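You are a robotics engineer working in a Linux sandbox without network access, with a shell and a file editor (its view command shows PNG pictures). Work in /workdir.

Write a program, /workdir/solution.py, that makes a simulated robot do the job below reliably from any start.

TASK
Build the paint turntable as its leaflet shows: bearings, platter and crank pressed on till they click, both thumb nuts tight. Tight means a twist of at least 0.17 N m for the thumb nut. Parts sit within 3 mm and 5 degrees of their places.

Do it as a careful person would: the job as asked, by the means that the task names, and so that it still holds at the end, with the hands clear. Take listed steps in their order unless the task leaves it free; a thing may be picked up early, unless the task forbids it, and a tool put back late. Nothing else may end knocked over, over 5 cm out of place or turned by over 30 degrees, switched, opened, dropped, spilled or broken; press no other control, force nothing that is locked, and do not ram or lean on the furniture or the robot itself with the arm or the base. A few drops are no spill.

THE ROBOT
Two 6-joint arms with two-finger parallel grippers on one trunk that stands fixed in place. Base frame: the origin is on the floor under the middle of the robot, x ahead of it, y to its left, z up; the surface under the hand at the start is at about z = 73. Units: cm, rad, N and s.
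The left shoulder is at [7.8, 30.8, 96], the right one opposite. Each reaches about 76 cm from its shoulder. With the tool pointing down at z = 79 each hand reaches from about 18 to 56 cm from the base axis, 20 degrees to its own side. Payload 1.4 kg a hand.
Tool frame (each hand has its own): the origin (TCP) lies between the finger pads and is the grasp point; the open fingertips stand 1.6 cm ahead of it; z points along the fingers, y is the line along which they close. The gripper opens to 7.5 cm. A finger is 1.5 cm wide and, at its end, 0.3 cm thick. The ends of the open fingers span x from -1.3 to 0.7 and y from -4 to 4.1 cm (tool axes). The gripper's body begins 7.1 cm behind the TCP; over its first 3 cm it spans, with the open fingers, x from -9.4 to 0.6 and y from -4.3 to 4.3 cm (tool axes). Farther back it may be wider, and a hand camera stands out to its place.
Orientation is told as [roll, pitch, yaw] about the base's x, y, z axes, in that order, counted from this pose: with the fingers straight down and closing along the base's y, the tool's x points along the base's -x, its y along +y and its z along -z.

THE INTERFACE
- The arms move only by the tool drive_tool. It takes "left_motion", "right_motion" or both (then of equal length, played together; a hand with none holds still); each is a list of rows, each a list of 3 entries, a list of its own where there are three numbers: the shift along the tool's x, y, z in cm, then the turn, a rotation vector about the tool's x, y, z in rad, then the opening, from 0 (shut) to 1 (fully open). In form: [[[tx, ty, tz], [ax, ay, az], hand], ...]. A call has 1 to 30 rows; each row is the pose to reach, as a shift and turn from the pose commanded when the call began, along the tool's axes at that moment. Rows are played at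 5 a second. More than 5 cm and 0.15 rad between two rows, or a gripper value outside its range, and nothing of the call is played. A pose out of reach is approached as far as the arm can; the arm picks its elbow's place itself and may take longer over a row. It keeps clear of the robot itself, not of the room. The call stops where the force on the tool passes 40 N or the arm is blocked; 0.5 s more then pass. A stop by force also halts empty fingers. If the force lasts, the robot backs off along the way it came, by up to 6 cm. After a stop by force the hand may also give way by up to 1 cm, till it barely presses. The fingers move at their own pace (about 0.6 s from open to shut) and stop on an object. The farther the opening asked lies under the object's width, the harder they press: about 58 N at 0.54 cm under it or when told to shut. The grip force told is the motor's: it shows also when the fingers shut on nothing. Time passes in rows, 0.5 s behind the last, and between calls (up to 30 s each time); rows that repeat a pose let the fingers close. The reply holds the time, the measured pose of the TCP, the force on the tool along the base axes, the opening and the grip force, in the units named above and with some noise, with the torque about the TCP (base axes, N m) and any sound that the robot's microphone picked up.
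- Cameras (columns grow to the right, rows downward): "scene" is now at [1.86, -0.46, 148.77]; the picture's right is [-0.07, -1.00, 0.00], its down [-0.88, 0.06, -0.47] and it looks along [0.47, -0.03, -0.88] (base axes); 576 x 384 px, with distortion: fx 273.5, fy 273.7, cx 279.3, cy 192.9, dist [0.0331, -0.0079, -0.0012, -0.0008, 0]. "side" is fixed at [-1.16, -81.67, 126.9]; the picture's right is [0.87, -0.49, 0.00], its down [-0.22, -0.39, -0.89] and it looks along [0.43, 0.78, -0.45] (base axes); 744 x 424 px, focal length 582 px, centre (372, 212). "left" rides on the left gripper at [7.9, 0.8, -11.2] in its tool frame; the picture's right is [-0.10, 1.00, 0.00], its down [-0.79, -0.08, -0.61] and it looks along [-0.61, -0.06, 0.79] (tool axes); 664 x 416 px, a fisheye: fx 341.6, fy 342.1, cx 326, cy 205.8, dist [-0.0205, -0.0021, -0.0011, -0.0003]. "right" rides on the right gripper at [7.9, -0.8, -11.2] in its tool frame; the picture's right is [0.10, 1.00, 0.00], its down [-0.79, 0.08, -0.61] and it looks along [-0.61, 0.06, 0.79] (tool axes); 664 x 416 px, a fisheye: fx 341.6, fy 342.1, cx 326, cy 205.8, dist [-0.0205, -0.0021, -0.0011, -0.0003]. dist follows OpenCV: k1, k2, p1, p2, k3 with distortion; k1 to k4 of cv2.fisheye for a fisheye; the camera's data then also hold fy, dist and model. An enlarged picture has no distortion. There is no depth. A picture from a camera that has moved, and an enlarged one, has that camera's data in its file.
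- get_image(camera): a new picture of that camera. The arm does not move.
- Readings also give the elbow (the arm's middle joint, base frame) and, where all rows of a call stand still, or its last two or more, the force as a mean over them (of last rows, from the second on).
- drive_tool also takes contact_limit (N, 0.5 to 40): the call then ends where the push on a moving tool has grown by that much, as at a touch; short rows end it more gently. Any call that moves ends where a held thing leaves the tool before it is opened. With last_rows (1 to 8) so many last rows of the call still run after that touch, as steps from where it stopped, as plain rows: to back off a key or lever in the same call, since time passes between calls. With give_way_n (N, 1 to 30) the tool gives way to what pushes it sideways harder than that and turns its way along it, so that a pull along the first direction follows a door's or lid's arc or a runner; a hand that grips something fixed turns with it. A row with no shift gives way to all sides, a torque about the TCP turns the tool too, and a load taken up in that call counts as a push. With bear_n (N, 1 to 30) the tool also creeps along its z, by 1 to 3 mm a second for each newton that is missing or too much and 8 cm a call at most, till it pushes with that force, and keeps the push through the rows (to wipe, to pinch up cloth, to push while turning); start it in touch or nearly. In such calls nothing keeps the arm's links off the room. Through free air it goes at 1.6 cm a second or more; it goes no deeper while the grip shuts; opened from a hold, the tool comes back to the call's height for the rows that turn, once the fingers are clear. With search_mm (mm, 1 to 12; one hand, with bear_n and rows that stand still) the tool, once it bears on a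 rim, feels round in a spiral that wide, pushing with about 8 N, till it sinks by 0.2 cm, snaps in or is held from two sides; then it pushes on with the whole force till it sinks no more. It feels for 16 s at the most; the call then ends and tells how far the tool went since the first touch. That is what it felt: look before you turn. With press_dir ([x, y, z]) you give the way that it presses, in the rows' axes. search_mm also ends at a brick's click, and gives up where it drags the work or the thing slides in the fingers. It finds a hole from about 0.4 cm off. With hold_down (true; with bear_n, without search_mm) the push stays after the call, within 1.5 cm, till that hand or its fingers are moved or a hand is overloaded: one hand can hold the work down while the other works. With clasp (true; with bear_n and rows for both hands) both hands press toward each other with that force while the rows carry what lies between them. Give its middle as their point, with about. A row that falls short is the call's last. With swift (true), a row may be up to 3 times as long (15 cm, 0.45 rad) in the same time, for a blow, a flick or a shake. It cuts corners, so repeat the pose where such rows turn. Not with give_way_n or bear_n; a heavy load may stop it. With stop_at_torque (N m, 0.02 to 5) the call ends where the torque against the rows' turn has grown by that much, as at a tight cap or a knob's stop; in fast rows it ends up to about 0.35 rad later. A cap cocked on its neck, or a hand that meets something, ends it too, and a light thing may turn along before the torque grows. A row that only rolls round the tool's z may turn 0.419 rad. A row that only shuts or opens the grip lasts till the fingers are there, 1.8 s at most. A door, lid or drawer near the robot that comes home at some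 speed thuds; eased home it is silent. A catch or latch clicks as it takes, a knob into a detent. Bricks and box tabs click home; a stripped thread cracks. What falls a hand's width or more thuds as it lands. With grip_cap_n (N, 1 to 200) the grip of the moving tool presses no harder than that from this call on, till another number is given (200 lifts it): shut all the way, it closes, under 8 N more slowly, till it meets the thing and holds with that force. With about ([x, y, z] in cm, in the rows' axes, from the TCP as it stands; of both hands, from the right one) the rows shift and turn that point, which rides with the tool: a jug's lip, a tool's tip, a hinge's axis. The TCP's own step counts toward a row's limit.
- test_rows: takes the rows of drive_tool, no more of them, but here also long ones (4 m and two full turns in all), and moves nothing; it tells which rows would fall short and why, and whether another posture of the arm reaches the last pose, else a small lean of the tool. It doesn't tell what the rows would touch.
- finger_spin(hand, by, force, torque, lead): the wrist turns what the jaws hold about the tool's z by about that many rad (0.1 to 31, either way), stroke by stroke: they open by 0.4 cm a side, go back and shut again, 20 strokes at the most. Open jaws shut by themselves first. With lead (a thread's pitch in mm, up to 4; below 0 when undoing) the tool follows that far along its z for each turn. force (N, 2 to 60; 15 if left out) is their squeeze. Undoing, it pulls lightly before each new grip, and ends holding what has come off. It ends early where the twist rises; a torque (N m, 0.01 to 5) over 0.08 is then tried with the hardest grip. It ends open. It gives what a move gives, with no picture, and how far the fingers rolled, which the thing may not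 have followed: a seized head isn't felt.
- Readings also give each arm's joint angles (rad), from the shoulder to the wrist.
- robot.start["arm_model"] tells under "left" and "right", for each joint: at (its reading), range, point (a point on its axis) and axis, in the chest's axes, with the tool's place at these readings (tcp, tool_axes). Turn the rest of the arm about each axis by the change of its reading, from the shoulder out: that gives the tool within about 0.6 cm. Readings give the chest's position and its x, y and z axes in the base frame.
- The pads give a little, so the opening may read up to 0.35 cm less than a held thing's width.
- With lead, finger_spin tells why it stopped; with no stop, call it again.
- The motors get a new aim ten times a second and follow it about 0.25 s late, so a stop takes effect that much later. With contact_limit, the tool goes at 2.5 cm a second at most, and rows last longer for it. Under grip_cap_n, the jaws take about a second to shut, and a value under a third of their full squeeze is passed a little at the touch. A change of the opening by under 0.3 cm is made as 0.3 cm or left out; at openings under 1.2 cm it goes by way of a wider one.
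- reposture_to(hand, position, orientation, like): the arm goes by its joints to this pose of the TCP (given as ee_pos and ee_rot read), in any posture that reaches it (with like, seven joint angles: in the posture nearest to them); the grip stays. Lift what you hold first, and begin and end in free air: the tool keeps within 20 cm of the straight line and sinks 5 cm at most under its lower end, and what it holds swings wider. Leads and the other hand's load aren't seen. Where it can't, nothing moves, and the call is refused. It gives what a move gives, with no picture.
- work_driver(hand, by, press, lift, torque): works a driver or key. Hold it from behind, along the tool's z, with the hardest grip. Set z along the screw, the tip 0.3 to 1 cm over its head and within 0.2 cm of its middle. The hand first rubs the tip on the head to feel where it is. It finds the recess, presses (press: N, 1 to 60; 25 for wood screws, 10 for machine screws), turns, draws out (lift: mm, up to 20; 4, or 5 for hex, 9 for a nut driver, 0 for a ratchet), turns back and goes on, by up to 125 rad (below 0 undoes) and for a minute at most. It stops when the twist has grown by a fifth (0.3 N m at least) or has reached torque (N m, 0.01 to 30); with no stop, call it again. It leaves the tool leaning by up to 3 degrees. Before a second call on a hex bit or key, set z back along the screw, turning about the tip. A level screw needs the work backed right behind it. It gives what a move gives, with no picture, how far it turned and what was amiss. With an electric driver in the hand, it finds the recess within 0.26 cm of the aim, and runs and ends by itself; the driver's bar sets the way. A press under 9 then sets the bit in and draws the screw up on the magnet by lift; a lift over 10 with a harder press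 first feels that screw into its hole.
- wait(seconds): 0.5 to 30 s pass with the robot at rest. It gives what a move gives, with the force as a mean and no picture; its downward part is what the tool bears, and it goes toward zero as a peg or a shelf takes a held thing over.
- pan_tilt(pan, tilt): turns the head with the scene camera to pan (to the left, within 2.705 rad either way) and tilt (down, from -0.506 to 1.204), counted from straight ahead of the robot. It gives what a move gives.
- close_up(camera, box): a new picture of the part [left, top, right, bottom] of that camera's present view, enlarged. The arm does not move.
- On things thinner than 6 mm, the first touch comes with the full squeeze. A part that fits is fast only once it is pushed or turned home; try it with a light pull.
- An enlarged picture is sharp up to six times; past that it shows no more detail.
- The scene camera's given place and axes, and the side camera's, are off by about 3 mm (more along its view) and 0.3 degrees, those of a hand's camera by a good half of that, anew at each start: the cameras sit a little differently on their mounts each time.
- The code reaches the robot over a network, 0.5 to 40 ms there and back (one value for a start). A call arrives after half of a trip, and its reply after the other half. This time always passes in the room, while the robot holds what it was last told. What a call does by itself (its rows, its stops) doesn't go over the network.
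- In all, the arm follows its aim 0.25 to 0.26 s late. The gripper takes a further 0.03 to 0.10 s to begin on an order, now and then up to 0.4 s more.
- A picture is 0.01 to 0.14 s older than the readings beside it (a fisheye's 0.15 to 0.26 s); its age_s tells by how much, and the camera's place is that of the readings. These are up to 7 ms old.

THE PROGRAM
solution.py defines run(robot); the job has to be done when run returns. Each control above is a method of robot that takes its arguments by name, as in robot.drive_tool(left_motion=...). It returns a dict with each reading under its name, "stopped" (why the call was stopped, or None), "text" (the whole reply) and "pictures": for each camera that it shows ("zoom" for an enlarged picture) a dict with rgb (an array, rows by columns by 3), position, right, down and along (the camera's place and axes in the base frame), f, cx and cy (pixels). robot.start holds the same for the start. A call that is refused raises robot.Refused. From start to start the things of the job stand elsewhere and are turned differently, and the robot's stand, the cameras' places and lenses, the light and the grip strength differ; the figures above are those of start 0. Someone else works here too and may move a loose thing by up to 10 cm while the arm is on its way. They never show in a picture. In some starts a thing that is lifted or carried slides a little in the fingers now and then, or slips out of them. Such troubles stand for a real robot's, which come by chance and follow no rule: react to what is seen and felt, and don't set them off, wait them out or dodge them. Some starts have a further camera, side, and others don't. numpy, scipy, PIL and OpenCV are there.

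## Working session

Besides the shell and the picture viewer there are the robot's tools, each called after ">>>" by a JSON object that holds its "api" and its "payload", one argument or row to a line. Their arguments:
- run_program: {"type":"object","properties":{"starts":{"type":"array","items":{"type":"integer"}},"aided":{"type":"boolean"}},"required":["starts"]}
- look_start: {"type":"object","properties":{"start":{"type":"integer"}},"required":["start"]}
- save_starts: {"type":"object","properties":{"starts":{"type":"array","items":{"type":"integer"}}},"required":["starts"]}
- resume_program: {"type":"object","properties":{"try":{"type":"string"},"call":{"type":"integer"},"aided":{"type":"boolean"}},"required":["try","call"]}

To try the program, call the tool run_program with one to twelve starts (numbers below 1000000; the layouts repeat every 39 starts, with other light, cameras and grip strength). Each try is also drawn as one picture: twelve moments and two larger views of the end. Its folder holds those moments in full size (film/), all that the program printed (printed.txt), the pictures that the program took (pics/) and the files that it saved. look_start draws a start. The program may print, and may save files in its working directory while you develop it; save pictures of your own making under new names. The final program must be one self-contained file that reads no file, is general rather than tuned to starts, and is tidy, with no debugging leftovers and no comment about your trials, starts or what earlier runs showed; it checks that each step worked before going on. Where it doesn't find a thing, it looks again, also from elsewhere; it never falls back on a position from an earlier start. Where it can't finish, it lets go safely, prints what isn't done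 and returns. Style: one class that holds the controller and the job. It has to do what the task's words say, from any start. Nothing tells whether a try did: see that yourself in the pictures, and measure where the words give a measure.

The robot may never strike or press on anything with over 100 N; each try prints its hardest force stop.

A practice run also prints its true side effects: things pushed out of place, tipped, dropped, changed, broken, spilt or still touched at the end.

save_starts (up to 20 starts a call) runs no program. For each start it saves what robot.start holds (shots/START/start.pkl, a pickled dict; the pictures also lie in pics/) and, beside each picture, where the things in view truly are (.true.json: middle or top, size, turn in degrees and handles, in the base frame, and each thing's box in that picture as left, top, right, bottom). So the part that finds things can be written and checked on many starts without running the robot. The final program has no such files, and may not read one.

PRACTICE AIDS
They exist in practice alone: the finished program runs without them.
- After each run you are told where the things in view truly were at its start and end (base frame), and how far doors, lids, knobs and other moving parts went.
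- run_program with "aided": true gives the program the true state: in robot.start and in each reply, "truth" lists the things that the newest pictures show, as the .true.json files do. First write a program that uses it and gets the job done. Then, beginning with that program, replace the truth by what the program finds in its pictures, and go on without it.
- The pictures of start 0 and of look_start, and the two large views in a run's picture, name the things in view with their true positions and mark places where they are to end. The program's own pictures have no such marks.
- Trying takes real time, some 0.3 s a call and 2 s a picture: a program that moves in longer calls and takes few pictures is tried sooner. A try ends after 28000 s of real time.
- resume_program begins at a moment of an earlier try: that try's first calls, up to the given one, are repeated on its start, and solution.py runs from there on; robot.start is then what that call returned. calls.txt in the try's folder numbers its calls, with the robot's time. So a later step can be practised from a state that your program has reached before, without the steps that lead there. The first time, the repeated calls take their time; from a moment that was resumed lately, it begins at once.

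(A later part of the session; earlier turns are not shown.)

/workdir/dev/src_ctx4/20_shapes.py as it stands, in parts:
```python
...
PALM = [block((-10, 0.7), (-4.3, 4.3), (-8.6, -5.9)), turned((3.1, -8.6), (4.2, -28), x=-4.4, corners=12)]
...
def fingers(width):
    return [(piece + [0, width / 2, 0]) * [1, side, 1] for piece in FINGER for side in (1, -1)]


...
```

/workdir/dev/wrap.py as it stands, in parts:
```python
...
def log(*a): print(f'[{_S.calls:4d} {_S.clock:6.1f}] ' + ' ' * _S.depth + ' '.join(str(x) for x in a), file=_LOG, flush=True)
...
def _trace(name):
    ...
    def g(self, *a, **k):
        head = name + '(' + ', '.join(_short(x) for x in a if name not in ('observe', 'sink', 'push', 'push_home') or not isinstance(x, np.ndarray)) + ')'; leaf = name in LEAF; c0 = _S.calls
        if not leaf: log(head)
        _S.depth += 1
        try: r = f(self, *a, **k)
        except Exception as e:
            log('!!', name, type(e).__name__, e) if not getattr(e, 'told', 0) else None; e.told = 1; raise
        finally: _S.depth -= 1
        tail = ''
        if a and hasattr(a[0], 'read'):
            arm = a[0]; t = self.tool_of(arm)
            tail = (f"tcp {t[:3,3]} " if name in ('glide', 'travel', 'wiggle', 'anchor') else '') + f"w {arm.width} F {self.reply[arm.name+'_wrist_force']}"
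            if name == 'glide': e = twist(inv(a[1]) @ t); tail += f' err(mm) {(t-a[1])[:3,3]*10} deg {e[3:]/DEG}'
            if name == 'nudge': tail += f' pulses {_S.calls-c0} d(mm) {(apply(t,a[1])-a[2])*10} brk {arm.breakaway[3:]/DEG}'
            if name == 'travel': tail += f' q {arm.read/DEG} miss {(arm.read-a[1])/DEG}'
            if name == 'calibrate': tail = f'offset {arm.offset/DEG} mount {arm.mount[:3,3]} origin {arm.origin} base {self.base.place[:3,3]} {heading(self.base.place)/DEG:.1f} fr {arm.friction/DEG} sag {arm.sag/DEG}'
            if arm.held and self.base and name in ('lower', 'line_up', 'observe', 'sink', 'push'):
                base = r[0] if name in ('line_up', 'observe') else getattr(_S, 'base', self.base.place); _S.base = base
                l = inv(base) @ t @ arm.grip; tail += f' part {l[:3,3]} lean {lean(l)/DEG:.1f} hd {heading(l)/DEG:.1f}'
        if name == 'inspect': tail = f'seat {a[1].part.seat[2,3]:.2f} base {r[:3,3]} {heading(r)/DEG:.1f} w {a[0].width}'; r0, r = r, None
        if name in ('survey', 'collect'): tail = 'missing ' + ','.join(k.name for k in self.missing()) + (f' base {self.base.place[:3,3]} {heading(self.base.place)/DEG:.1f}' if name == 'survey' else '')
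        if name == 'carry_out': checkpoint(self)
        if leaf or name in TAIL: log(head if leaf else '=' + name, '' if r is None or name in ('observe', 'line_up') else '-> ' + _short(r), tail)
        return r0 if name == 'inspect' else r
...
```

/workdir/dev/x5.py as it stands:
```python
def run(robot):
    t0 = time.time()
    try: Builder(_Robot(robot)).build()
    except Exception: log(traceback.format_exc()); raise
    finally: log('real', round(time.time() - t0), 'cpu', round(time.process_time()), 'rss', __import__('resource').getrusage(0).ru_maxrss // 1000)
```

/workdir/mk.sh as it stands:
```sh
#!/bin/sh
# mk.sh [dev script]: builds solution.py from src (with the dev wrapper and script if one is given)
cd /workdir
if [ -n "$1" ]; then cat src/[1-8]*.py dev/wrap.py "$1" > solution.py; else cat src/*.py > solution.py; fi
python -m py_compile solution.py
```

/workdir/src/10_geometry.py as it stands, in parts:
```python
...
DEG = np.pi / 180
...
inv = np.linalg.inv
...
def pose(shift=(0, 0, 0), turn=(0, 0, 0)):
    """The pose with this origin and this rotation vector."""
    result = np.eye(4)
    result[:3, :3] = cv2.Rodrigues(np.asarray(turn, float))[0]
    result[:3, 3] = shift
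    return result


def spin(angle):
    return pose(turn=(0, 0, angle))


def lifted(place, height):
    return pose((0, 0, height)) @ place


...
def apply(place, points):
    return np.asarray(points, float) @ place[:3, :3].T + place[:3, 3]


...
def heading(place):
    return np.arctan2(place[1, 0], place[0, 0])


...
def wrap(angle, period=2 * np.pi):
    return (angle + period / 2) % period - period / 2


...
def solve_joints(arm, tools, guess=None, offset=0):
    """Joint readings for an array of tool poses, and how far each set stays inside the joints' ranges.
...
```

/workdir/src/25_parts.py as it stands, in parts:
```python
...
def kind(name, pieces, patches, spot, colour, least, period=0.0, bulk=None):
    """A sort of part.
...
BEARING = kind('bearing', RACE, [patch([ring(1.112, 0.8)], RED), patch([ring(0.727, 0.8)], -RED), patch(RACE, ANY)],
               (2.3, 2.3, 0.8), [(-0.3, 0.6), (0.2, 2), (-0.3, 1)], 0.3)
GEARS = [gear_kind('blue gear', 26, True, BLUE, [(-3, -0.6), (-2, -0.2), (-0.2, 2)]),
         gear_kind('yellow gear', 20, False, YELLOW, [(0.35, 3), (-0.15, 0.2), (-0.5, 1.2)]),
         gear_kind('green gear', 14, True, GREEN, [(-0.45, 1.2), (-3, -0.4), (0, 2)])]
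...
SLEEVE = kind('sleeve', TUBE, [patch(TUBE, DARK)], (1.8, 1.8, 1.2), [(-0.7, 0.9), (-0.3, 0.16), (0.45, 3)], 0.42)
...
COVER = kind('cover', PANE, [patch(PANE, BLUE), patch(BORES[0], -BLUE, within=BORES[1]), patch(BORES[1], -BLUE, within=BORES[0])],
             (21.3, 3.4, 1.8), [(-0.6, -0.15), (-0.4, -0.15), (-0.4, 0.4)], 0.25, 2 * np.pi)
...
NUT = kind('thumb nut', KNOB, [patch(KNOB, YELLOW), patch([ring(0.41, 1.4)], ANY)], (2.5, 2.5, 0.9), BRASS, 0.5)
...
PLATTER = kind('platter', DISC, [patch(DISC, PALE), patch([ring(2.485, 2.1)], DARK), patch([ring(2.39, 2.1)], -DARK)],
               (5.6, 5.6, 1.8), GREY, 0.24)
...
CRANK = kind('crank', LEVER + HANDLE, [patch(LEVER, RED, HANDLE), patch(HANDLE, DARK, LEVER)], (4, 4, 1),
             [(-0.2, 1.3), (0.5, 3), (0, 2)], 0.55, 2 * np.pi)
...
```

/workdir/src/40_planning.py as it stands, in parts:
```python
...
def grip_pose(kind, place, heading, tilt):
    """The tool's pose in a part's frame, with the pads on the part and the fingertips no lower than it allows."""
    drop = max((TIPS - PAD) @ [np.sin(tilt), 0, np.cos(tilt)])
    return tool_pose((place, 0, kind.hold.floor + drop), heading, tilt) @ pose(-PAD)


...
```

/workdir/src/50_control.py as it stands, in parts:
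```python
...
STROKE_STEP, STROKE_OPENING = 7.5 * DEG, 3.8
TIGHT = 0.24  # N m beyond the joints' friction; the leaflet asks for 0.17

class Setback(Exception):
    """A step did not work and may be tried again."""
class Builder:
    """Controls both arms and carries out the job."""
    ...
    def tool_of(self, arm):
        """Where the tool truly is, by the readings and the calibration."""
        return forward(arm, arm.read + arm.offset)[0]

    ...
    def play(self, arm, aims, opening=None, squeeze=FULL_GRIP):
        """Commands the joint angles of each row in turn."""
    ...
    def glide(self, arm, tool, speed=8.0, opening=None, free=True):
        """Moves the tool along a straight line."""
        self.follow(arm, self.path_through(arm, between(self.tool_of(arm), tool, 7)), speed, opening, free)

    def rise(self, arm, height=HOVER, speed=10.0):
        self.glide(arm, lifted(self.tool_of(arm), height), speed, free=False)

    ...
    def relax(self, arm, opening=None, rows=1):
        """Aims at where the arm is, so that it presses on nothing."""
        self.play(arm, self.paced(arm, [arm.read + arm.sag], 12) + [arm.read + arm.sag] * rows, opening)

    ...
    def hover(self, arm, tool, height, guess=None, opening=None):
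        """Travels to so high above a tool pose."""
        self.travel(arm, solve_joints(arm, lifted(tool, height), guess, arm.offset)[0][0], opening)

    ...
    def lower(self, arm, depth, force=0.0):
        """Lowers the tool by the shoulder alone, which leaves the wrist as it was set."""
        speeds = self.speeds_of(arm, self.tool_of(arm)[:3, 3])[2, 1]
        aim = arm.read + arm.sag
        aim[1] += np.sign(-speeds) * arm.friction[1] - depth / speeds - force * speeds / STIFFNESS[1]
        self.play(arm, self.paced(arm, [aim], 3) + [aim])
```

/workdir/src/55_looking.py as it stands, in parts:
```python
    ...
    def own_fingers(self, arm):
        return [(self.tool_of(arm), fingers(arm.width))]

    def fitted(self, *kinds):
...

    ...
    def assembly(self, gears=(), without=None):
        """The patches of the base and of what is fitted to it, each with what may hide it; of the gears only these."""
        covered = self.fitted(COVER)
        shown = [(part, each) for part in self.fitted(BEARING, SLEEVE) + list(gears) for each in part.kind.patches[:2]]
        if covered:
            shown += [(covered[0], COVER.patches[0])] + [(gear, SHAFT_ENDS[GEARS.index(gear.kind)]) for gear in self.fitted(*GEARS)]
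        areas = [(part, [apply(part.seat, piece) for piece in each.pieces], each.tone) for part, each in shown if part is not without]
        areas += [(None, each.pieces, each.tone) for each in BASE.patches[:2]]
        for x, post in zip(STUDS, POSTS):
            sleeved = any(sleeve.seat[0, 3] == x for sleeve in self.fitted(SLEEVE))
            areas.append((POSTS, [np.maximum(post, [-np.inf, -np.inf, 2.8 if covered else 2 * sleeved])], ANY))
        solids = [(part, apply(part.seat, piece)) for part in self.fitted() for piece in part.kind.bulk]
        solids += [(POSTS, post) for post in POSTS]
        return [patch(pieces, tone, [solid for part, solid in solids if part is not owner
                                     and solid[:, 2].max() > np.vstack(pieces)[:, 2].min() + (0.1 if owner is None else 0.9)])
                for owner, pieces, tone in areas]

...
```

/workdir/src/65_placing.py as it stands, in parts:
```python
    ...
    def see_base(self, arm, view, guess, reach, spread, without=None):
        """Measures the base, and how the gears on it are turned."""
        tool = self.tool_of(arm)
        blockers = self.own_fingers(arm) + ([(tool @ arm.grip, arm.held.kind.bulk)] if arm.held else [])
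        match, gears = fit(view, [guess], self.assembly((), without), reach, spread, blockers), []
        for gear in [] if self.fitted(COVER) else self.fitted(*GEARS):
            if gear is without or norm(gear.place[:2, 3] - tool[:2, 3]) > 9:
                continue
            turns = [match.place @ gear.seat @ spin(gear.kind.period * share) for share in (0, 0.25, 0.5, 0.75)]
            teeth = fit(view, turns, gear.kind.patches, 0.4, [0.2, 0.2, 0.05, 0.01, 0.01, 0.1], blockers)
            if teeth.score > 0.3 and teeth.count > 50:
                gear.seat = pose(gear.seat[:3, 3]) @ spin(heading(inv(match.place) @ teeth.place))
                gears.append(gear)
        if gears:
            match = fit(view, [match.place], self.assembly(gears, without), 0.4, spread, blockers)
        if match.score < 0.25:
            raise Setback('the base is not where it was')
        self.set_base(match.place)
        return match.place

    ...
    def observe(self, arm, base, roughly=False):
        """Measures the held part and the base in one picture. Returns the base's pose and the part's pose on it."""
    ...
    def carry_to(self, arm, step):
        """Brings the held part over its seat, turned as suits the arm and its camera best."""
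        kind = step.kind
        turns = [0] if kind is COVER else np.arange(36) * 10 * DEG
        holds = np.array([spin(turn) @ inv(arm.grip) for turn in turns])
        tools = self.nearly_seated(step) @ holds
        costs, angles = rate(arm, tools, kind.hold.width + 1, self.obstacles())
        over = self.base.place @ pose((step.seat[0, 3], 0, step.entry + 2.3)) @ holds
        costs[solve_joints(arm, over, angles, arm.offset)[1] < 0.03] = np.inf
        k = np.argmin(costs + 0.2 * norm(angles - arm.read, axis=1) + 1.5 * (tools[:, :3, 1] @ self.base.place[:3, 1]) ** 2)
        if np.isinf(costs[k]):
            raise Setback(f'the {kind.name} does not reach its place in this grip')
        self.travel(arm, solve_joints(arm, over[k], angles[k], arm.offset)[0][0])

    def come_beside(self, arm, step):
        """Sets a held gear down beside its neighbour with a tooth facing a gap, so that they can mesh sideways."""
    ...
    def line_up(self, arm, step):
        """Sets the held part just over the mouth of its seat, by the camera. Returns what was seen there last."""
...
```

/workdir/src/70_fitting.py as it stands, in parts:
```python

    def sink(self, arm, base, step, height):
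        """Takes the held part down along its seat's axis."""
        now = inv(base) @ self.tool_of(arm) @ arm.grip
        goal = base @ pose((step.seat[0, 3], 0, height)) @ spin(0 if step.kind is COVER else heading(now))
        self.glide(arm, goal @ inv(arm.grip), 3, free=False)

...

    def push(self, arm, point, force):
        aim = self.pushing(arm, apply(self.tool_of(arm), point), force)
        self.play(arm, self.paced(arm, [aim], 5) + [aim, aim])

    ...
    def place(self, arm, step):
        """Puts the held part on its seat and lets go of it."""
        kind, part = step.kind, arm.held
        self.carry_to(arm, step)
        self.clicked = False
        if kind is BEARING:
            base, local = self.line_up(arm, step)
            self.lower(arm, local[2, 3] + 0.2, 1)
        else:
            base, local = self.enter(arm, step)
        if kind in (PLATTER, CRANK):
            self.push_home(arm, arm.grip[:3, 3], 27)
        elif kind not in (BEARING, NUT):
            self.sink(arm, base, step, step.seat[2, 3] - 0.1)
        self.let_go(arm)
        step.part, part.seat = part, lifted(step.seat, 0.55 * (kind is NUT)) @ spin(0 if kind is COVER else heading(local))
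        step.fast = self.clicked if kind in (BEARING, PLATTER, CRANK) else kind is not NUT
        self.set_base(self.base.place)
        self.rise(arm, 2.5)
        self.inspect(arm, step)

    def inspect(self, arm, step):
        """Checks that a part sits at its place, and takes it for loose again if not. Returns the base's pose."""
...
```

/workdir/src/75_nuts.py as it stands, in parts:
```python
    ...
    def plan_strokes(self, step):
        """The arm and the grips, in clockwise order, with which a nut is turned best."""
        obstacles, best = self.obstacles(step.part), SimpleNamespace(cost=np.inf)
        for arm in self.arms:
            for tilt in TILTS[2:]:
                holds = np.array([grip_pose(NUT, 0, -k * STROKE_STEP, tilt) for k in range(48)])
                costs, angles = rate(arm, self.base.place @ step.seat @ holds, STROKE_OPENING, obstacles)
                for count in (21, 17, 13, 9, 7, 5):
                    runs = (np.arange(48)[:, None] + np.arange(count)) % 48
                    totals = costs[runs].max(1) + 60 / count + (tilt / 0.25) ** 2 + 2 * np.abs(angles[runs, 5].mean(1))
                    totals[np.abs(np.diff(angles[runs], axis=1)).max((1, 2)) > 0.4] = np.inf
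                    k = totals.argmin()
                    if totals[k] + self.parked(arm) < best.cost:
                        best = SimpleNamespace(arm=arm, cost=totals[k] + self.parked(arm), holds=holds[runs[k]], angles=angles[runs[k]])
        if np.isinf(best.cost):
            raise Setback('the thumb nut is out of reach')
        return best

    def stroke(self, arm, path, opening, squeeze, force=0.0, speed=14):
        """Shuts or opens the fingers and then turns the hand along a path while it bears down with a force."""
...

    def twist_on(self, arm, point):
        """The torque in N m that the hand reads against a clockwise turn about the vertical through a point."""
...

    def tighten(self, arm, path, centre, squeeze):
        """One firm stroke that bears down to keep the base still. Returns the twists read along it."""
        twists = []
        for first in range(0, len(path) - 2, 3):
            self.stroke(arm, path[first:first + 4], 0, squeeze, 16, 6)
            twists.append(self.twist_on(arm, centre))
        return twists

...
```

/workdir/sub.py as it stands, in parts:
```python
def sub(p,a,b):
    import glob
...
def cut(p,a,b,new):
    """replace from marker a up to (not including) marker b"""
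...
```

View /workdir/pics/m.png

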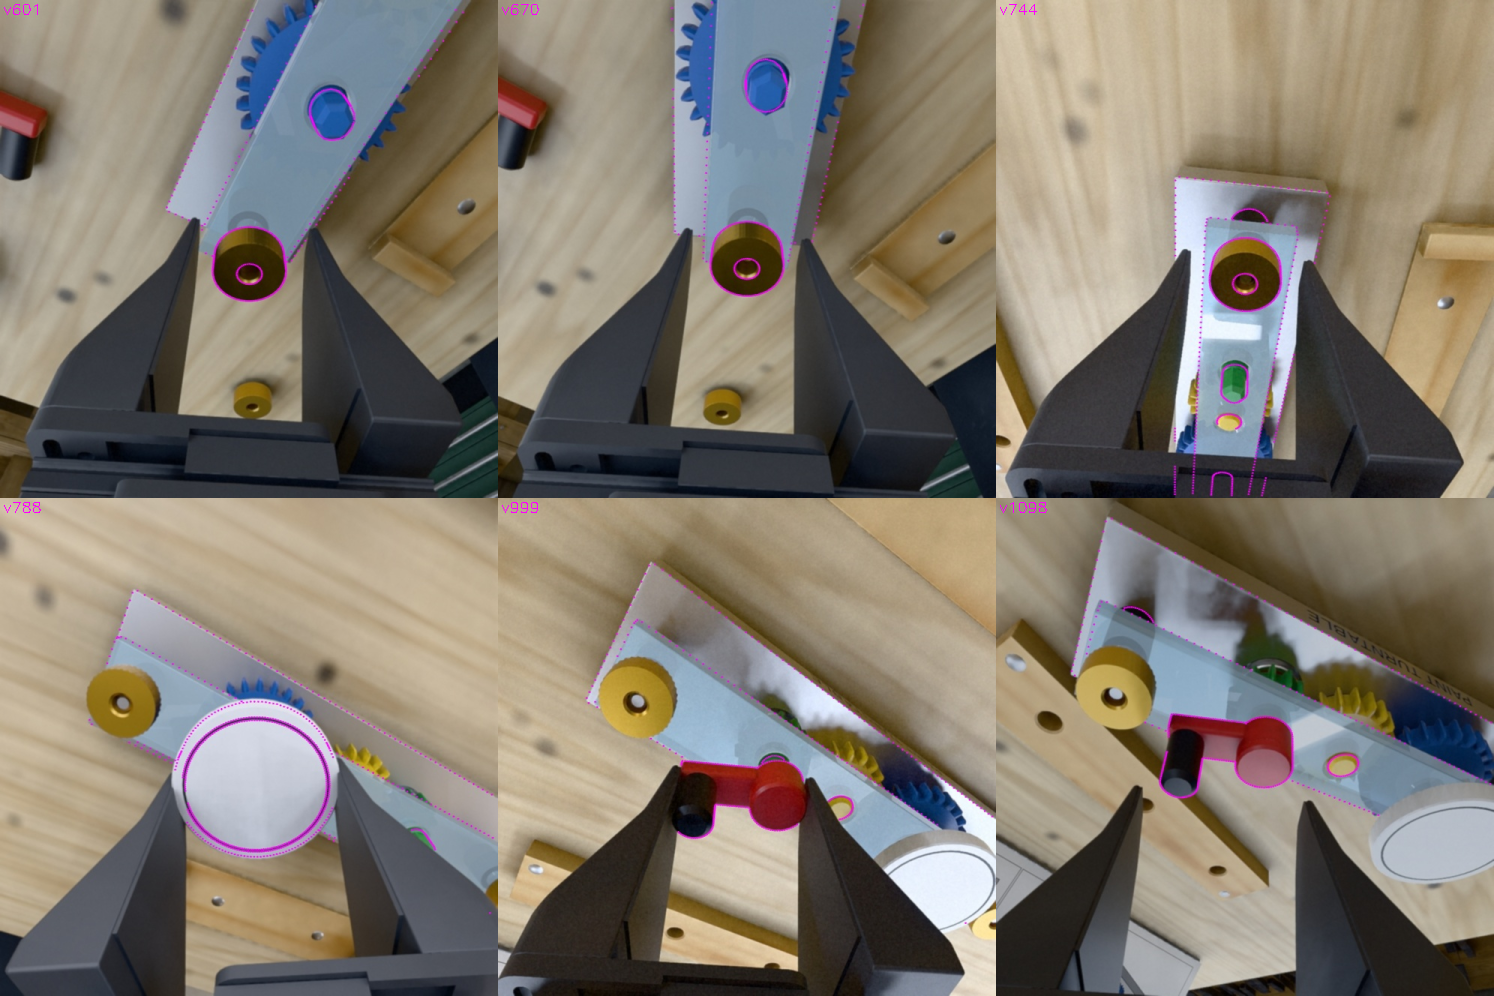

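```bash
cd /workdir && cp -r src dev/src_ctx5 && python - <<'E'
from sub import *
sub('55', "return [(self.tool_of(arm), fingers(arm.width))]", "return [(self.tool_of(arm), fingers(arm.width) + PALM[:1])]")
sub('55', """        shown = [(part, each) for part in self.fitted(BEARING, SLEEVE) + list(gears) for each in part.kind.patches[:2]]
""", """        shown = [(part, each) for part in self.fitted(BEARING, SLEEVE, NUT) + list(gears) for each in part.kind.patches[:2]]
""")
sub('65', "if match.score < 0.25:\n            raise Setback('the base is not", "if match.score < 0.19:\n            raise Setback('the base is not")
cut('75', "    def tighten(", None, '''    def firm_stroke(self, arm, path, centre, squeeze, idle, twists):
        """Turns a nut bit by bit, bearing down to keep the base still, and notes the twist beyond the idle reading.

        Returns the index in the path at which the twist has stayed high, if it does.
        """
        for first in range(0, len(path) - 2, 3):
            self.stroke(arm, path[first:first + 4], 0, squeeze, 13, 6)
            twists.append(self.twist_on(arm, centre) - idle)
            if min(twists[-3:]) > TIGHT and np.mean(twists[-3:]) > TIGHT + 0.05:
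                return True
        return False

    def screw_down(self, step):
        """Runs a nut down with light strokes, in which the pads would slip, and tightens it with firm ones."""
        plan = self.plan_strokes(step)
        arm, part, sweep = plan.arm, step.part, (len(plan.holds) - 1) * STROKE_STEP
        self.hover(arm, pose(part.place[:3, 3] - self.base.place[:3, 3]) @ self.base.place @ plan.holds[0], 1.5, plan.angles[0], STROKE_OPENING)
        idle, twists, squeeze = [], [0, 0], 45
        for turns in np.arange(0, 12, sweep / (2 * np.pi)):
            nut = self.inspect(arm, step) @ pose(part.seat[:3, 3])
            path, back = (solve_joints(arm, lifted(nut, height) @ plan.holds, plan.angles, arm.offset)[0] for height in (0, 0.8))
            self.glide(arm, nut @ plan.holds[0], 4)
            if len(idle) < 2 or turns < 6.5 and not twists[2:] and (part.seat - step.seat)[2, 3] > 0.13:
                self.stroke(arm, path, 0, 8, 2)
                idle.append(self.twist_on(arm, nut[:3, 3]))
            else:
                step.fast = self.firm_stroke(arm, path, nut[:3, 3], squeeze, np.median(idle), twists)
                squeeze += 6 * (twists[-1] > 0.1)
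                self.relax(arm)
            if step.fast:
                part.seat = step.seat
                self.relax(arm, STROKE_OPENING, 2)
                self.rise(arm, 2.5)
                return
            self.stroke(arm, np.vstack([arm.read, back[::-1]]), STROKE_OPENING, 8)
        raise Setback('the thumb nut does not get tight')
''')
sub('75', """        Returns the index in the path at which the twist has stayed high, if it does.
""", """        Returns whether the twist has risen and stays high.
""")
sub('75', "holds = np.array([grip_pose(NUT, 0, -k * STROKE_STEP, tilt) for k in range(48)])", "holds = np.array([lifted(grip_pose(NUT, 0, -k * STROKE_STEP, tilt), 0.22) for k in range(48)])")
sub('50', "TIGHT = 0.24  # N m beyond the joints' friction; the leaflet asks for 0.17", "TIGHT = 0.19  # N m beyond the joints' friction, in three readings running; the task asks for 0.17")
E
cat sub.py; grep -n "TIGHT" src/*
```

```text
def sub(p,a,b):
    import glob
    p=glob.glob(f'/workdir/src/{p}*')[0] if p[0].isdigit() else '/workdir/'+p
    s=open(p).read(); assert a in s,(p,a); open(p,'w').write(s.replace(a,b))
def cut(p,a,b,new):
    """replace from marker a up to (not including) marker b"""
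    import glob
    p=glob.glob(f'/workdir/src/{p}*')[0] if p[0].isdigit() else '/workdir/'+p
    s=open(p).read(); i=s.index(a); j=s.index(b,i+1) if b else len(s); open(p,'w').write(s[:i]+new+s[j:])
src/50_control.py:6:TIGHT = 0.19  # N m beyond the joints' friction, in three readings running; the task asks for 0.17
src/75_nuts.py:42:            if min(twists[-3:]) > TIGHT and np.mean(twists[-3:]) > TIGHT + 0.05:
```

```bash
cd /workdir && python - <<'E'
from sub import *
sub('75', "pose(part.place[:3, 3] - self.base.place[:3, 3]) @ self.base.place @ plan.holds[0], 1.5, plan", "self.base.place @ step.seat @ plan.holds[0], 2.5, plan")
cut('70', "    def sink(", "    def push(", '''    def sink(self, arm, base, step, height, turn=None):
        """Takes the held part to a height on its seat's axis, and to a heading if one is given."""
        if turn is None:
            turn = 0 if step.kind is COVER else heading(inv(base) @ self.tool_of(arm) @ arm.grip)
        self.glide(arm, base @ pose((step.seat[0, 3], 0, height)) @ spin(turn) @ inv(arm.grip), 3, free=False)

    def wiggle(self, arm):
        """Circles the wrist ever wider while the held part bears on a rim, till it drops."""
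        top, centre, turns = self.tool_of(arm)[2, 3], arm.aim, np.arange(10) * np.pi / 4
        for radius in (1.4, 2.0, 2.7, 3.4, 4.2):
            self.play(arm, [centre + np.r_[0, 0, 0, np.cos(turn), np.sin(turn), 0] * radius * DEG for turn in turns] + [centre])
            if self.tool_of(arm)[2, 3] < top - 0.2:
                return

    def peck(self, arm, base, step, local):
        """Lifts a socket off its hexagon and sets it down a little further round, till it drops."""
        for turn in heading(local) + np.arange(1, 7) * 9 * DEG:
            self.sink(arm, base, step, local[2, 3] + 0.35)
            self.sink(arm, base, step, local[2, 3] + 0.35, turn)
            self.sink(arm, base, step, step.entry - 0.9, turn)
            if (inv(base) @ self.tool_of(arm) @ arm.grip)[2, 3] < step.entry - 0.6:
                return

    def enter(self, arm, step):
        """Starts the held part on its seat. Returns the base's pose and the part's pose on it."""
        keyed = step.kind in (PLATTER, CRANK)
        for attempt in range(5):
            if keyed or not attempt:
                self.carry_to(arm, step)
            if step.kind in GEARS[1:]:
                self.come_beside(arm, step)
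            base, local = self.line_up(arm, step)
            self.lower(arm, max(local[2, 3] - step.entry + 0.1, 0), 1.0)
            for stalled in (False, True):
                if stalled:
                    self.peck(arm, base, step, local) if keyed else self.wiggle(arm)
                self.sink(arm, base, step, step.entry - 0.75 - 0.15 * keyed)
                base, local = self.observe(arm, base)
                if local[2, 3] < step.entry - 0.35 - 0.15 * keyed:
                    return base, local
            self.rise(arm, 1.2 + keyed, 4)
        raise Setback(f'the {step.kind.name} does not go on')

''')
sub('70', """        self.carry_to(arm, step)
        self.clicked = False
        if kind is BEARING:
""", """        self.clicked = False
        if kind is BEARING:
            self.carry_to(arm, step)
""")
sub('65', """        k = np.argmin(costs + 0.2""", """        if kind in (PLATTER, CRANK):
            costs += 0.5 * np.minimum(np.max([np.roll(costs, -k) for k in range(7)], 0), 60)
        k = np.argmin(costs + 0.2""")
sub('dev/wrap.py', "            if name == 'glide': e =", "            if name == 'twist_on': tail += f' tip {apply(t, [0, 0, 1.6]) - a[1]}'\n            if name == 'glide': e =")
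E
cat > dev/x6.py <<'E'
_enter = Builder.enter
def _enter2(self, arm, step):
    if step.kind in (PLATTER, CRANK) and not hasattr(step, 'tried'):
        step.tried = True
        self.carry_to(arm, step); h0 = heading(inv(self.base.place) @ self.tool_of(arm) @ arm.grip)
        for trial in range(3 if step.kind is PLATTER else 2):
            base, local = self.line_up(arm, step)
            self.lower(arm, max(local[2, 3] - step.entry + 0.1, 0), 1.0)
            self.sink(arm, base, step, step.entry - 0.9)
            base, local = self.observe(arm, base)
            zs = [local[2, 3]]; p0 = _S.calls
            if local[2, 3] > step.entry - 0.5:
                for d in (10, 20, 30, 20, 10, 0):
                    self.sink(arm, base, step, step.entry - 0.9, heading(local) + d * DEG)
                    zs.append((inv(base) @ self.tool_of(arm) @ arm.grip)[2, 3])
                    if d == 30 or zs[-1] < step.entry - 0.6: self.observe(arm, base)
                    if zs[-1] < step.entry - 0.6: break
            log('EXP', step.kind.name, p0, 'hd %.0f' % (heading(local) / DEG), np.array(zs))
            self.sink(arm, base, step, step.entry + 0.8)
            self.sink(arm, base, step, step.entry + 0.8, h0 + (25, 12, 0)[trial] * DEG)
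        self.rise(arm, 1.2, 4)
    return _enter(self, arm, step)
Builder.enter = _enter2
E
cat dev/x5.py >> dev/x6.py; ./mk.sh dev/x6.py
```

```text
(no output)
```

>>> {"api": "run_program", "payload": {
  "starts": [0,1,2,4,5,21,26]
}}

```text
start 0: the program ran to its end; ended at 1673 s after 1158 calls; force stops 0; side effects: none; picture: runs/036_start0/film.png
truly, at the start (base frame, cm): turntable base middle [36.1, -17.4, 75.8], turned -84.0 degrees; blue gear middle [52.0, -14.0, 76.0], turned -90.0 degrees; yellow gear middle [56.5, -7.1, 74.6], turned -90.0 degrees; green gear middle [34.0, 0.7, 75.6], turned -62.0 degrees; spacer sleeve middle [48.1, 0.5, 74.0], turned 150.0 degrees; spacer sleeve middle [22.4, -0.8, 74.0], turned -1.0 degrees; clear cover middle [27.0, -14.3, 74.6], turned -90.0 degrees; ball bearing middle [43.8, -16.2, 73.4], turned 126.0 degrees; ball bearing middle [55.0, 1.2, 73.4], turned -111.0 degrees; ball bearing middle [34.6, 0.5, 73.4], turned -21.0 degrees; thumb nut middle [44.1, -36.2, 73.7], turned -132.0 degrees; thumb nut middle [54.0, -27.1, 73.7], turned 63.0 degrees; white platter middle [44.6, 8.0, 74.0], turned -165.0 degrees; red crank middle [40.9, 0.3, 73.9], turned 71.0 degrees; blue pipe middle [31.5, -43.5, 78.1], turned 90.0 degrees; white pipe middle [36.5, -43.5, 78.1], turned 90.0 degrees
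truly, at the end (base frame, cm): turntable base middle [36.0, -17.4, 75.8], turned -84.0 degrees; blue gear middle [35.6, -13.2, 76.5], turned -92.0 degrees; yellow gear middle [36.1, -17.8, 75.8], turned -9.0 degrees; green gear middle [36.3, -21.2, 76.5], turned -55.0 degrees; spacer sleeve middle [36.9, -26.9, 75.6], turned 126.0 degrees; spacer sleeve middle [35.1, -8.1, 75.6], turned -55.0 degrees; clear cover middle [36.0, -17.5, 77.0], turned -85.0 degrees; ball bearing middle [35.6, -13.2, 74.5], turned 55.0 degrees; ball bearing middle [36.0, -17.8, 74.5], turned -135.0 degrees; ball bearing middle [36.4, -21.2, 74.5], turned -45.0 degrees; thumb nut middle [35.1, -8.0, 78.1], turned 67.0 degrees; thumb nut middle [36.9, -26.8, 78.1], turned 138.0 degrees; white platter middle [35.6, -13.2, 78.7], turned -34.0 degrees; red crank middle [35.6, -20.2, 79.1], turned 122.0 degrees; blue valve middle [28.2, -60.6, 76.2], turned -145.0 degrees; stop cap middle [29.5, -54.0, 74.5], turned 90.0 degrees
[498] Setback: the cover is not seen in the hand.
[1158] The turntable is built.

start 1: the program ran to its end; ended at 361 s after 227 calls; force stops 0; side effects: none; picture: runs/036_start1/film.png
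truly, at the start (base frame, cm): turntable base middle [57.8, -7.4, 75.8], turned -98.0 degrees; blue gear middle [67.0, -9.0, 76.0], turned -90.0 degrees; yellow gear middle [63.1, 11.8, 74.7], turned 141.0 degrees; green gear middle [48.1, -23.2, 75.3], turned 145.0 degrees; spacer sleeve middle [70.4, 10.1, 74.0], turned -75.0 degrees; spacer sleeve middle [40.0, 5.0, 74.0], turned -110.0 degrees; clear cover middle [42.0, -9.3, 74.6], turned -90.0 degrees; ball bearing middle [39.2, 14.1, 73.4], turned 11.0 degrees; ball bearing middle [35.9, -7.6, 73.4], turned -3.0 degrees; ball bearing middle [48.2, 0.1, 73.4], turned 171.0 degrees; thumb nut middle [39.4, -32.7, 73.7], turned -126.0 degrees; thumb nut middle [45.1, -29.0, 73.7], turned 30.0 degrees; white platter middle [47.9, 10.9, 74.0], turned 174.0 degrees; red crank middle [48.1, -12.1, 73.9], turned 65.0 degrees; blue pipe middle [46.5, -38.5, 78.1], turned 90.0 degrees; white pipe middle [51.5, -38.5, 78.1], turned 90.0 degrees
truly, at the end (base frame, cm): turntable base middle [57.8, -7.4, 75.8], turned -98.0 degrees; blue gear middle [67.0, -9.0, 76.0], turned -90.0 degrees; yellow gear middle [63.1, 11.8, 74.7], turned 141.0 degrees; green gear middle [48.1, -23.2, 75.3], turned 145.0 degrees; spacer sleeve middle [70.4, 10.1, 74.0], turned -75.0 degrees; spacer sleeve middle [40.0, 5.0, 74.0], turned -110.0 degrees; clear cover middle [42.0, -9.3, 74.6], turned -90.0 degrees; ball bearing middle [39.2, 14.1, 73.4], turned 11.0 degrees; ball bearing middle [35.9, -7.6, 73.4], turned -3.0 degrees; ball bearing middle [58.3, -3.2, 74.5], turned 98.0 degrees; thumb nut middle [39.4, -32.7, 73.7], turned -126.0 degrees; thumb nut middle [45.1, -29.0, 73.7], turned 30.0 degrees; white platter middle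 [47.9, 10.9, 74.0], turned 174.0 degrees; red crank middle [48.1, -12.1, 73.9], turned 65.0 degrees; blue valve middle [43.2, -55.6, 76.2], turned -145.0 degrees; orange valve middle [43.0, -62.8, 76.2], turned -110.0 degrees
[93] Setback: the right arm stopped: stopped in row 8 (right hand): the arm was blocked (hand on something outside); the commanded pose is now the measured one.
[115] Setback: the right arm stopped: stopped in row 8 (right hand): the arm was blocked (hand on something outside); the commanded pose is now the measured one.
[138] Setback: the right arm stopped: stopped in row 8 (right hand): the arm was blocked (hand on something outside); the commanded pose is now the measured one.
[160] Setback: the right arm stopped: stopped in row 8 (right hand): the arm was blocked (hand on something outside); the commanded pose is now the measured one.
[180] Setback: the right arm stopped: stopped in row 8 (right hand): the arm was blocked (hand on something outside); the commanded pose is now the measured one.
[200] Setback: the right arm stopped: stopped in row 8 (right hand): the arm was blocked (hand on something outside); the commanded pose is now the measured one.
[222] Setback: the right arm stopped: stopped in row 8 (right hand): the arm was blocked (hand on something outside); the commanded pose is now the measured one.
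[227] Not done: bearing, bearing, bearing, blue gear, yellow gear, green gear, sleeve, sleeve, cover, thumb nut, thumb nut, platter, crank.

start 2: the program ran to its end; ended at 1831 s after 1235 calls; force stops 0; side effects: none; picture: runs/036_start2/film.png
truly, at the start (base frame, cm): turntable base middle [50.3, -0.2, 75.8], turned -115.0 degrees; blue gear middle [62.0, -4.0, 76.0], turned -90.0 degrees; yellow gear middle [62.0, 3.5, 75.3], turned -70.0 degrees; green gear middle [41.7, 16.9, 75.3], turned -82.0 degrees; spacer sleeve middle [37.4, 10.6, 74.0], turned -32.0 degrees; spacer sleeve middle [51.4, -23.5, 74.0], turned -152.0 degrees; clear cover middle [37.0, -4.2, 74.6], turned -90.0 degrees; ball bearing middle [53.8, 17.7, 73.4], turned 63.0 degrees; ball bearing middle [32.0, -1.7, 73.4], turned -35.0 degrees; ball bearing middle [32.5, 12.6, 73.4], turned -131.0 degrees; thumb nut middle [32.2, -15.8, 73.7], turned -161.0 degrees; thumb nut middle [49.0, -16.8, 73.7], turned 152.0 degrees; white platter middle [67.6, 15.0, 74.0], turned 96.0 degrees; red crank middle [38.0, -20.1, 73.9], turned 92.0 degrees; blue valve middle [38.2, -50.6, 76.2], turned -145.0 degrees; stop cap middle [39.5, -44.0, 74.5], turned 90.0 degrees
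truly, at the end (base frame, cm): turntable base middle [50.0, 0.0, 75.8], turned -116.0 degrees; blue gear middle [51.8, 3.8, 76.5], turned -122.0 degrees; yellow gear middle [49.8, -0.3, 75.8], turned -47.0 degrees; green gear middle [48.3, -3.5, 76.5], turned -147.0 degrees; spacer sleeve middle [54.1, 8.5, 75.6], turned 72.0 degrees; spacer sleeve middle [45.9, -8.5, 75.6], turned -144.0 degrees; clear cover middle [50.0, -0.1, 77.0], turned -116.0 degrees; ball bearing middle [48.4, -3.5, 74.5], turned 128.0 degrees; ball bearing middle [49.8, -0.4, 74.5], turned -50.0 degrees; ball bearing middle [51.8, 3.8, 74.5], turned 104.0 degrees; thumb nut middle [54.1, 8.5, 78.1], turned 97.0 degrees; thumb nut middle [45.9, -8.5, 78.1], turned -30.0 degrees; white platter middle [51.8, 3.8, 78.7], turned 53.0 degrees; red crank middle [47.1, -4.3, 79.1], turned -147.0 degrees; orange valve middle [38.1, -57.8, 76.2], turned -110.0 degrees; blue valve middle [38.2, -50.6, 76.2], turned -145.0 degrees
[874] Setback: the platter is not where it was.
[902] Setback: the platter is not seen in the hand.
[1118] Setback: a pose lies beyond the right arm.
[1235] The turntable is built.

start 4: the program ran to its end; ended at 2096 s after 1427 calls; force stops 0; side effects: none; picture: runs/036_start4/film.png
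truly, at the start (base frame, cm): turntable base middle [50.6, -8.6, 75.8], turned -87.0 degrees; blue gear middle [58.4, -6.6, 75.3], turned 89.0 degrees; yellow gear middle [40.4, 6.1, 74.7], turned 84.0 degrees; green gear middle [45.0, 12.2, 76.1], turned -119.0 degrees; spacer sleeve middle [42.5, -3.7, 74.0], turned 60.0 degrees; spacer sleeve middle [31.7, -0.4, 74.0], turned 174.0 degrees; clear cover middle [37.1, -8.9, 74.6], turned -88.0 degrees; ball bearing middle [60.8, 5.9, 73.4], turned -120.0 degrees; ball bearing middle [33.6, 9.9, 73.4], turned 33.0 degrees; ball bearing middle [45.9, 12.6, 73.4], turned 96.0 degrees; thumb nut middle [57.6, -23.5, 73.7], turned -95.0 degrees; thumb nut middle [45.0, -30.7, 73.7], turned 68.0 degrees; white platter middle [58.5, 12.3, 74.0], turned 175.0 degrees; red crank middle [36.8, -27.3, 73.9], turned 158.0 degrees; blue pipe middle [41.5, -38.5, 78.1], turned 90.0 degrees; white pipe middle [46.5, -38.5, 78.1], turned 90.0 degrees
truly, at the end (base frame, cm): turntable base middle [45.9, -20.9, 75.8], turned -126.0 degrees; blue gear middle [48.3, -17.5, 76.5], turned -1.0 degrees; yellow gear middle [45.6, -21.3, 75.8], turned -25.0 degrees; green gear middle [43.5, -24.0, 76.5], turned 73.0 degrees; spacer sleeve middle [51.4, -13.3, 75.6], turned 73.0 degrees; spacer sleeve middle [40.2, -28.6, 75.6], turned 31.0 degrees; clear cover middle [45.8, -20.9, 77.0], turned -126.0 degrees; ball bearing middle [45.6, -21.2, 74.5], turned -126.0 degrees; ball bearing middle [48.4, -17.5, 74.5], turned -103.0 degrees; ball bearing middle [43.6, -24.0, 74.5], turned 40.0 degrees; thumb nut middle [40.3, -28.6, 78.1], turned 24.0 degrees; thumb nut middle [51.4, -13.3, 78.1], turned -81.0 degrees; white platter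 middle [48.3, -17.5, 78.7], turned 119.0 degrees; red crank middle [42.6, -22.9, 79.1], turned 130.0 degrees; blue valve middle [38.2, -55.6, 76.2], turned -145.0 degrees; orange valve middle [38.0, -62.8, 76.2], turned -110.0 degrees
[163] Setback: the yellow gear is not where it was.
[1309] Setback: the crank does not sit at its place.
[1324] Setback: the crank is out of reach.
[1338] Setback: the crank is out of reach.
[1352] Setback: the crank is out of reach.
[1366] Setback: the crank is out of reach.
[1399] Setback: the base is not where it was.
[1422] Setback: the crank is not where it was.
[1427] Not done: crank.

start 5: the program ran to its end; ended at 1942 s after 1268 calls; force stops 0; side effects: none; picture: runs/036_start5/film.png
truly, at the start (base frame, cm): turntable base middle [47.1, -19.6, 75.8], turned 101.0 degrees; blue gear middle [62.0, -14.0, 76.0], turned -90.0 degrees; yellow gear middle [46.8, 3.2, 74.7], turned 74.0 degrees; green gear middle [64.7, -38.2, 75.3], turned -122.0 degrees; spacer sleeve middle [37.0, -0.5, 74.0], turned 147.0 degrees; spacer sleeve middle [52.6, 12.5, 74.0], turned -168.0 degrees; clear cover middle [37.0, -14.3, 74.6], turned -90.0 degrees; ball bearing middle [29.4, 5.0, 73.4], turned 124.0 degrees; ball bearing middle [58.1, -1.0, 73.4], turned -87.0 degrees; ball bearing middle [41.0, 5.5, 73.4], turned 174.0 degrees; thumb nut middle [34.5, -36.9, 73.7], turned 75.0 degrees; thumb nut middle [48.0, -2.8, 73.7], turned -77.0 degrees; white platter middle [65.6, -5.9, 74.1], turned -64.0 degrees; red crank middle [55.4, -35.7, 73.9], turned -167.0 degrees; blue pipe middle [41.5, -43.5, 78.1], turned 90.0 degrees; white pipe middle [46.5, -43.5, 78.1], turned 90.0 degrees
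truly, at the end (base frame, cm): turntable base middle [46.9, -19.7, 75.8], turned 95.0 degrees; blue gear middle [47.3, -23.9, 76.5], turned -101.0 degrees; yellow gear middle [46.9, -19.3, 75.8], turned -39.0 degrees; green gear middle [46.6, -15.9, 76.5], turned -141.0 degrees; spacer sleeve middle [47.8, -29.1, 75.6], turned 81.0 degrees; spacer sleeve middle [46.1, -10.3, 75.6], turned 180.0 degrees; clear cover middle [47.0, -19.6, 77.0], turned 95.0 degrees; ball bearing middle [47.3, -23.9, 74.5], turned 23.0 degrees; ball bearing middle [46.5, -15.9, 74.5], turned -103.0 degrees; ball bearing middle [46.8, -19.3, 74.5], turned -172.0 degrees; thumb nut middle [47.7, -29.1, 78.1], turned -39.0 degrees; thumb nut middle [46.0, -10.3, 78.1], turned -111.0 degrees; white platter middle [47.3, -23.9, 78.7], turned -102.0 degrees; red crank middle [55.4, -35.7, 73.9], turned -167.0 degrees; blue valve middle [38.2, -60.6, 76.2], turned -145.0 degrees; orange valve middle [38.0, -67.8, 76.2], turned -110.0 degrees
[644] Setback: the right arm stopped: stopped in row 2 (right hand): the held thing left the tool; the commanded pose is now the measured one.
[661] Setback: the right arm stopped: stopped in row 14 (right hand): the held thing left the tool; the commanded pose is now the measured one.
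[683] Setback: the right arm stopped: stopped in row 20 (right hand): the held thing left the tool; the commanded pose is now the measured one.
[963] Setback: the platter is not seen in the hand.
[1152] Setback: the crank is not where it was.
[1170] Setback: the crank is not where it was.
[1189] Setback: the crank is not where it was.
[1207] Setback: the crank is not where it was.
[1225] Setback: the crank is not where it was.
[1244] Setback: the crank is not where it was.
[1263] Setback: the crank is not where it was.
[1268] Not done: crank.

start 21: the program ran to its end; ended at 564 s after 423 calls; force stops 0; side effects: none; picture: runs/036_start21/film.png
truly, at the start (base frame, cm): turntable base middle [46.6, -5.8, 75.8], turned -107.0 degrees; blue gear middle [62.1, -35.5, 75.3], turned 152.0 degrees; yellow gear middle [51.6, -31.6, 74.7], turned -174.0 degrees; green gear middle [34.1, 5.1, 74.3], turned 48.0 degrees; spacer sleeve middle [36.9, -18.7, 74.0], turned -80.0 degrees; spacer sleeve middle [42.8, -28.7, 74.0], turned -48.0 degrees; clear cover middle [32.0, -9.3, 74.6], turned -90.0 degrees; ball bearing middle [37.4, -1.1, 73.4], turned -146.0 degrees; ball bearing middle [26.6, 7.1, 73.4], turned 79.0 degrees; ball bearing middle [57.8, 6.0, 73.4], turned -113.0 degrees; thumb nut middle [49.6, -22.1, 73.7], turned 50.0 degrees; thumb nut middle [29.5, -25.8, 73.7], turned 25.0 degrees; white platter middle [57.7, 15.2, 74.0], turned 104.0 degrees; red crank middle [36.9, -31.5, 73.9], turned -155.0 degrees; blue pipe middle [36.5, -38.5, 78.1], turned 90.0 degrees; white pipe middle [41.5, -38.5, 78.1], turned 90.0 degrees
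truly, at the end (base frame, cm): turntable base middle [46.6, -5.8, 75.8], turned -107.0 degrees; blue gear middle [47.9, -1.8, 76.5], turned 158.0 degrees; yellow gear middle [46.5, -6.2, 75.8], turned -170.0 degrees; green gear middle [33.0, 7.5, 75.0], turned 66.0 degrees; spacer sleeve middle [36.9, -18.7, 74.0], turned -80.0 degrees; spacer sleeve middle [42.8, -28.7, 74.0], turned -48.0 degrees; clear cover middle [32.0, -9.3, 74.6], turned -90.0 degrees; ball bearing middle [46.5, -6.2, 74.5], turned 161.0 degrees; ball bearing middle [47.9, -1.8, 74.5], turned 113.0 degrees; ball bearing middle [45.5, -9.5, 74.5], turned -149.0 degrees; thumb nut middle [49.6, -22.1, 73.7], turned 50.0 degrees; thumb nut middle [29.5, -25.8, 73.7], turned 25.0 degrees; white platter middle [57.7, 15.2, 74.0], turned 104.0 degrees; red crank middle [36.9, -31.5, 73.9], turned -155.0 degrees; blue valve middle [33.2, -55.6, 76.2], turned -145.0 degrees; orange valve middle [33.0, -62.8, 76.2], turned -110.0 degrees
[327] Setback: the green gear is not where it was.
[342] Setback: the green gear is not where it was.
[357] Setback: the green gear is not where it was.
[372] Setback: the green gear is not where it was.
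[388] Setback: the green gear is not where it was.
[403] Setback: the green gear is not where it was.
[418] Setback: the green gear is not where it was.
[423] Not done: green gear, sleeve, sleeve, cover, thumb nut, thumb nut, platter, crank.

start 26: the program ran to its end; ended at 517 s after 411 calls; force stops 0; side effects: none; picture: runs/036_start26/film.png
truly, at the start (base frame, cm): turntable base middle [37.0, -0.3, 75.8], turned 89.0 degrees; blue gear middle [40.6, -20.2, 75.3], turned 177.0 degrees; yellow gear middle [50.1, 16.8, 74.7], turned -168.0 degrees; green gear middle [38.2, -27.0, 75.3], turned -79.0 degrees; spacer sleeve middle [20.5, 21.7, 74.0], turned -171.0 degrees; spacer sleeve middle [35.0, 20.8, 74.0], turned 83.0 degrees; clear cover middle [27.0, -4.3, 74.6], turned -90.0 degrees; ball bearing middle [37.4, 15.9, 73.4], turned 156.0 degrees; ball bearing middle [44.3, 3.0, 73.4], turned 13.0 degrees; ball bearing middle [49.2, 9.0, 73.4], turned -126.0 degrees; thumb nut middle [20.8, -15.7, 73.7], turned -67.0 degrees; thumb nut middle [33.0, -18.0, 73.7], turned -67.0 degrees; white platter middle [27.3, 12.2, 74.0], turned 22.0 degrees; red crank middle [53.9, -23.3, 73.9], turned -176.0 degrees; blue pipe middle [31.5, -33.5, 78.1], turned 90.0 degrees; white pipe middle [36.5, -33.5, 78.1], turned 90.0 degrees
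truly, at the end (base frame, cm): turntable base middle [37.0, -0.3, 75.8], turned 89.0 degrees; blue gear middle [36.9, -4.6, 76.5], turned -177.0 degrees; yellow gear middle [37.0, 0.1, 75.8], turned 116.0 degrees; green gear middle [21.0, -18.7, 75.0], turned -72.0 degrees; spacer sleeve middle [20.5, 21.7, 74.0], turned -171.0 degrees; spacer sleeve middle [35.0, 20.8, 74.0], turned 83.0 degrees; clear cover middle [27.0, -4.3, 74.6], turned -90.0 degrees; ball bearing middle [36.9, -4.6, 74.5], turned -173.0 degrees; ball bearing middle [37.0, 0.1, 74.5], turned -21.0 degrees; ball bearing middle [37.1, 3.5, 74.5], turned -158.0 degrees; thumb nut middle [20.8, -15.7, 73.7], turned -67.0 degrees; thumb nut middle [33.0, -18.0, 73.7], turned -67.0 degrees; white platter middle [27.3, 12.2, 74.0], turned 22.0 degrees; red crank middle [53.9, -23.3, 73.9], turned -176.0 degrees; orange valve middle [28.0, -57.8, 76.2], turned -110.0 degrees; blue valve middle [28.2, -50.6, 76.2], turned -145.0 degrees
[314] Setback: the green gear is not where it was.
[329] Setback: the green gear is not where it was.
[345] Setback: the green gear is not where it was.
[360] Setback: the green gear is not where it was.
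[376] Setback: the green gear is not where it was.
[391] Setback: the green gear is not where it was.
[406] Setback: the green gear is not where it was.
[411] Not done: green gear, sleeve, sleeve, cover, thumb nut, thumb nut, platter, crank.
```

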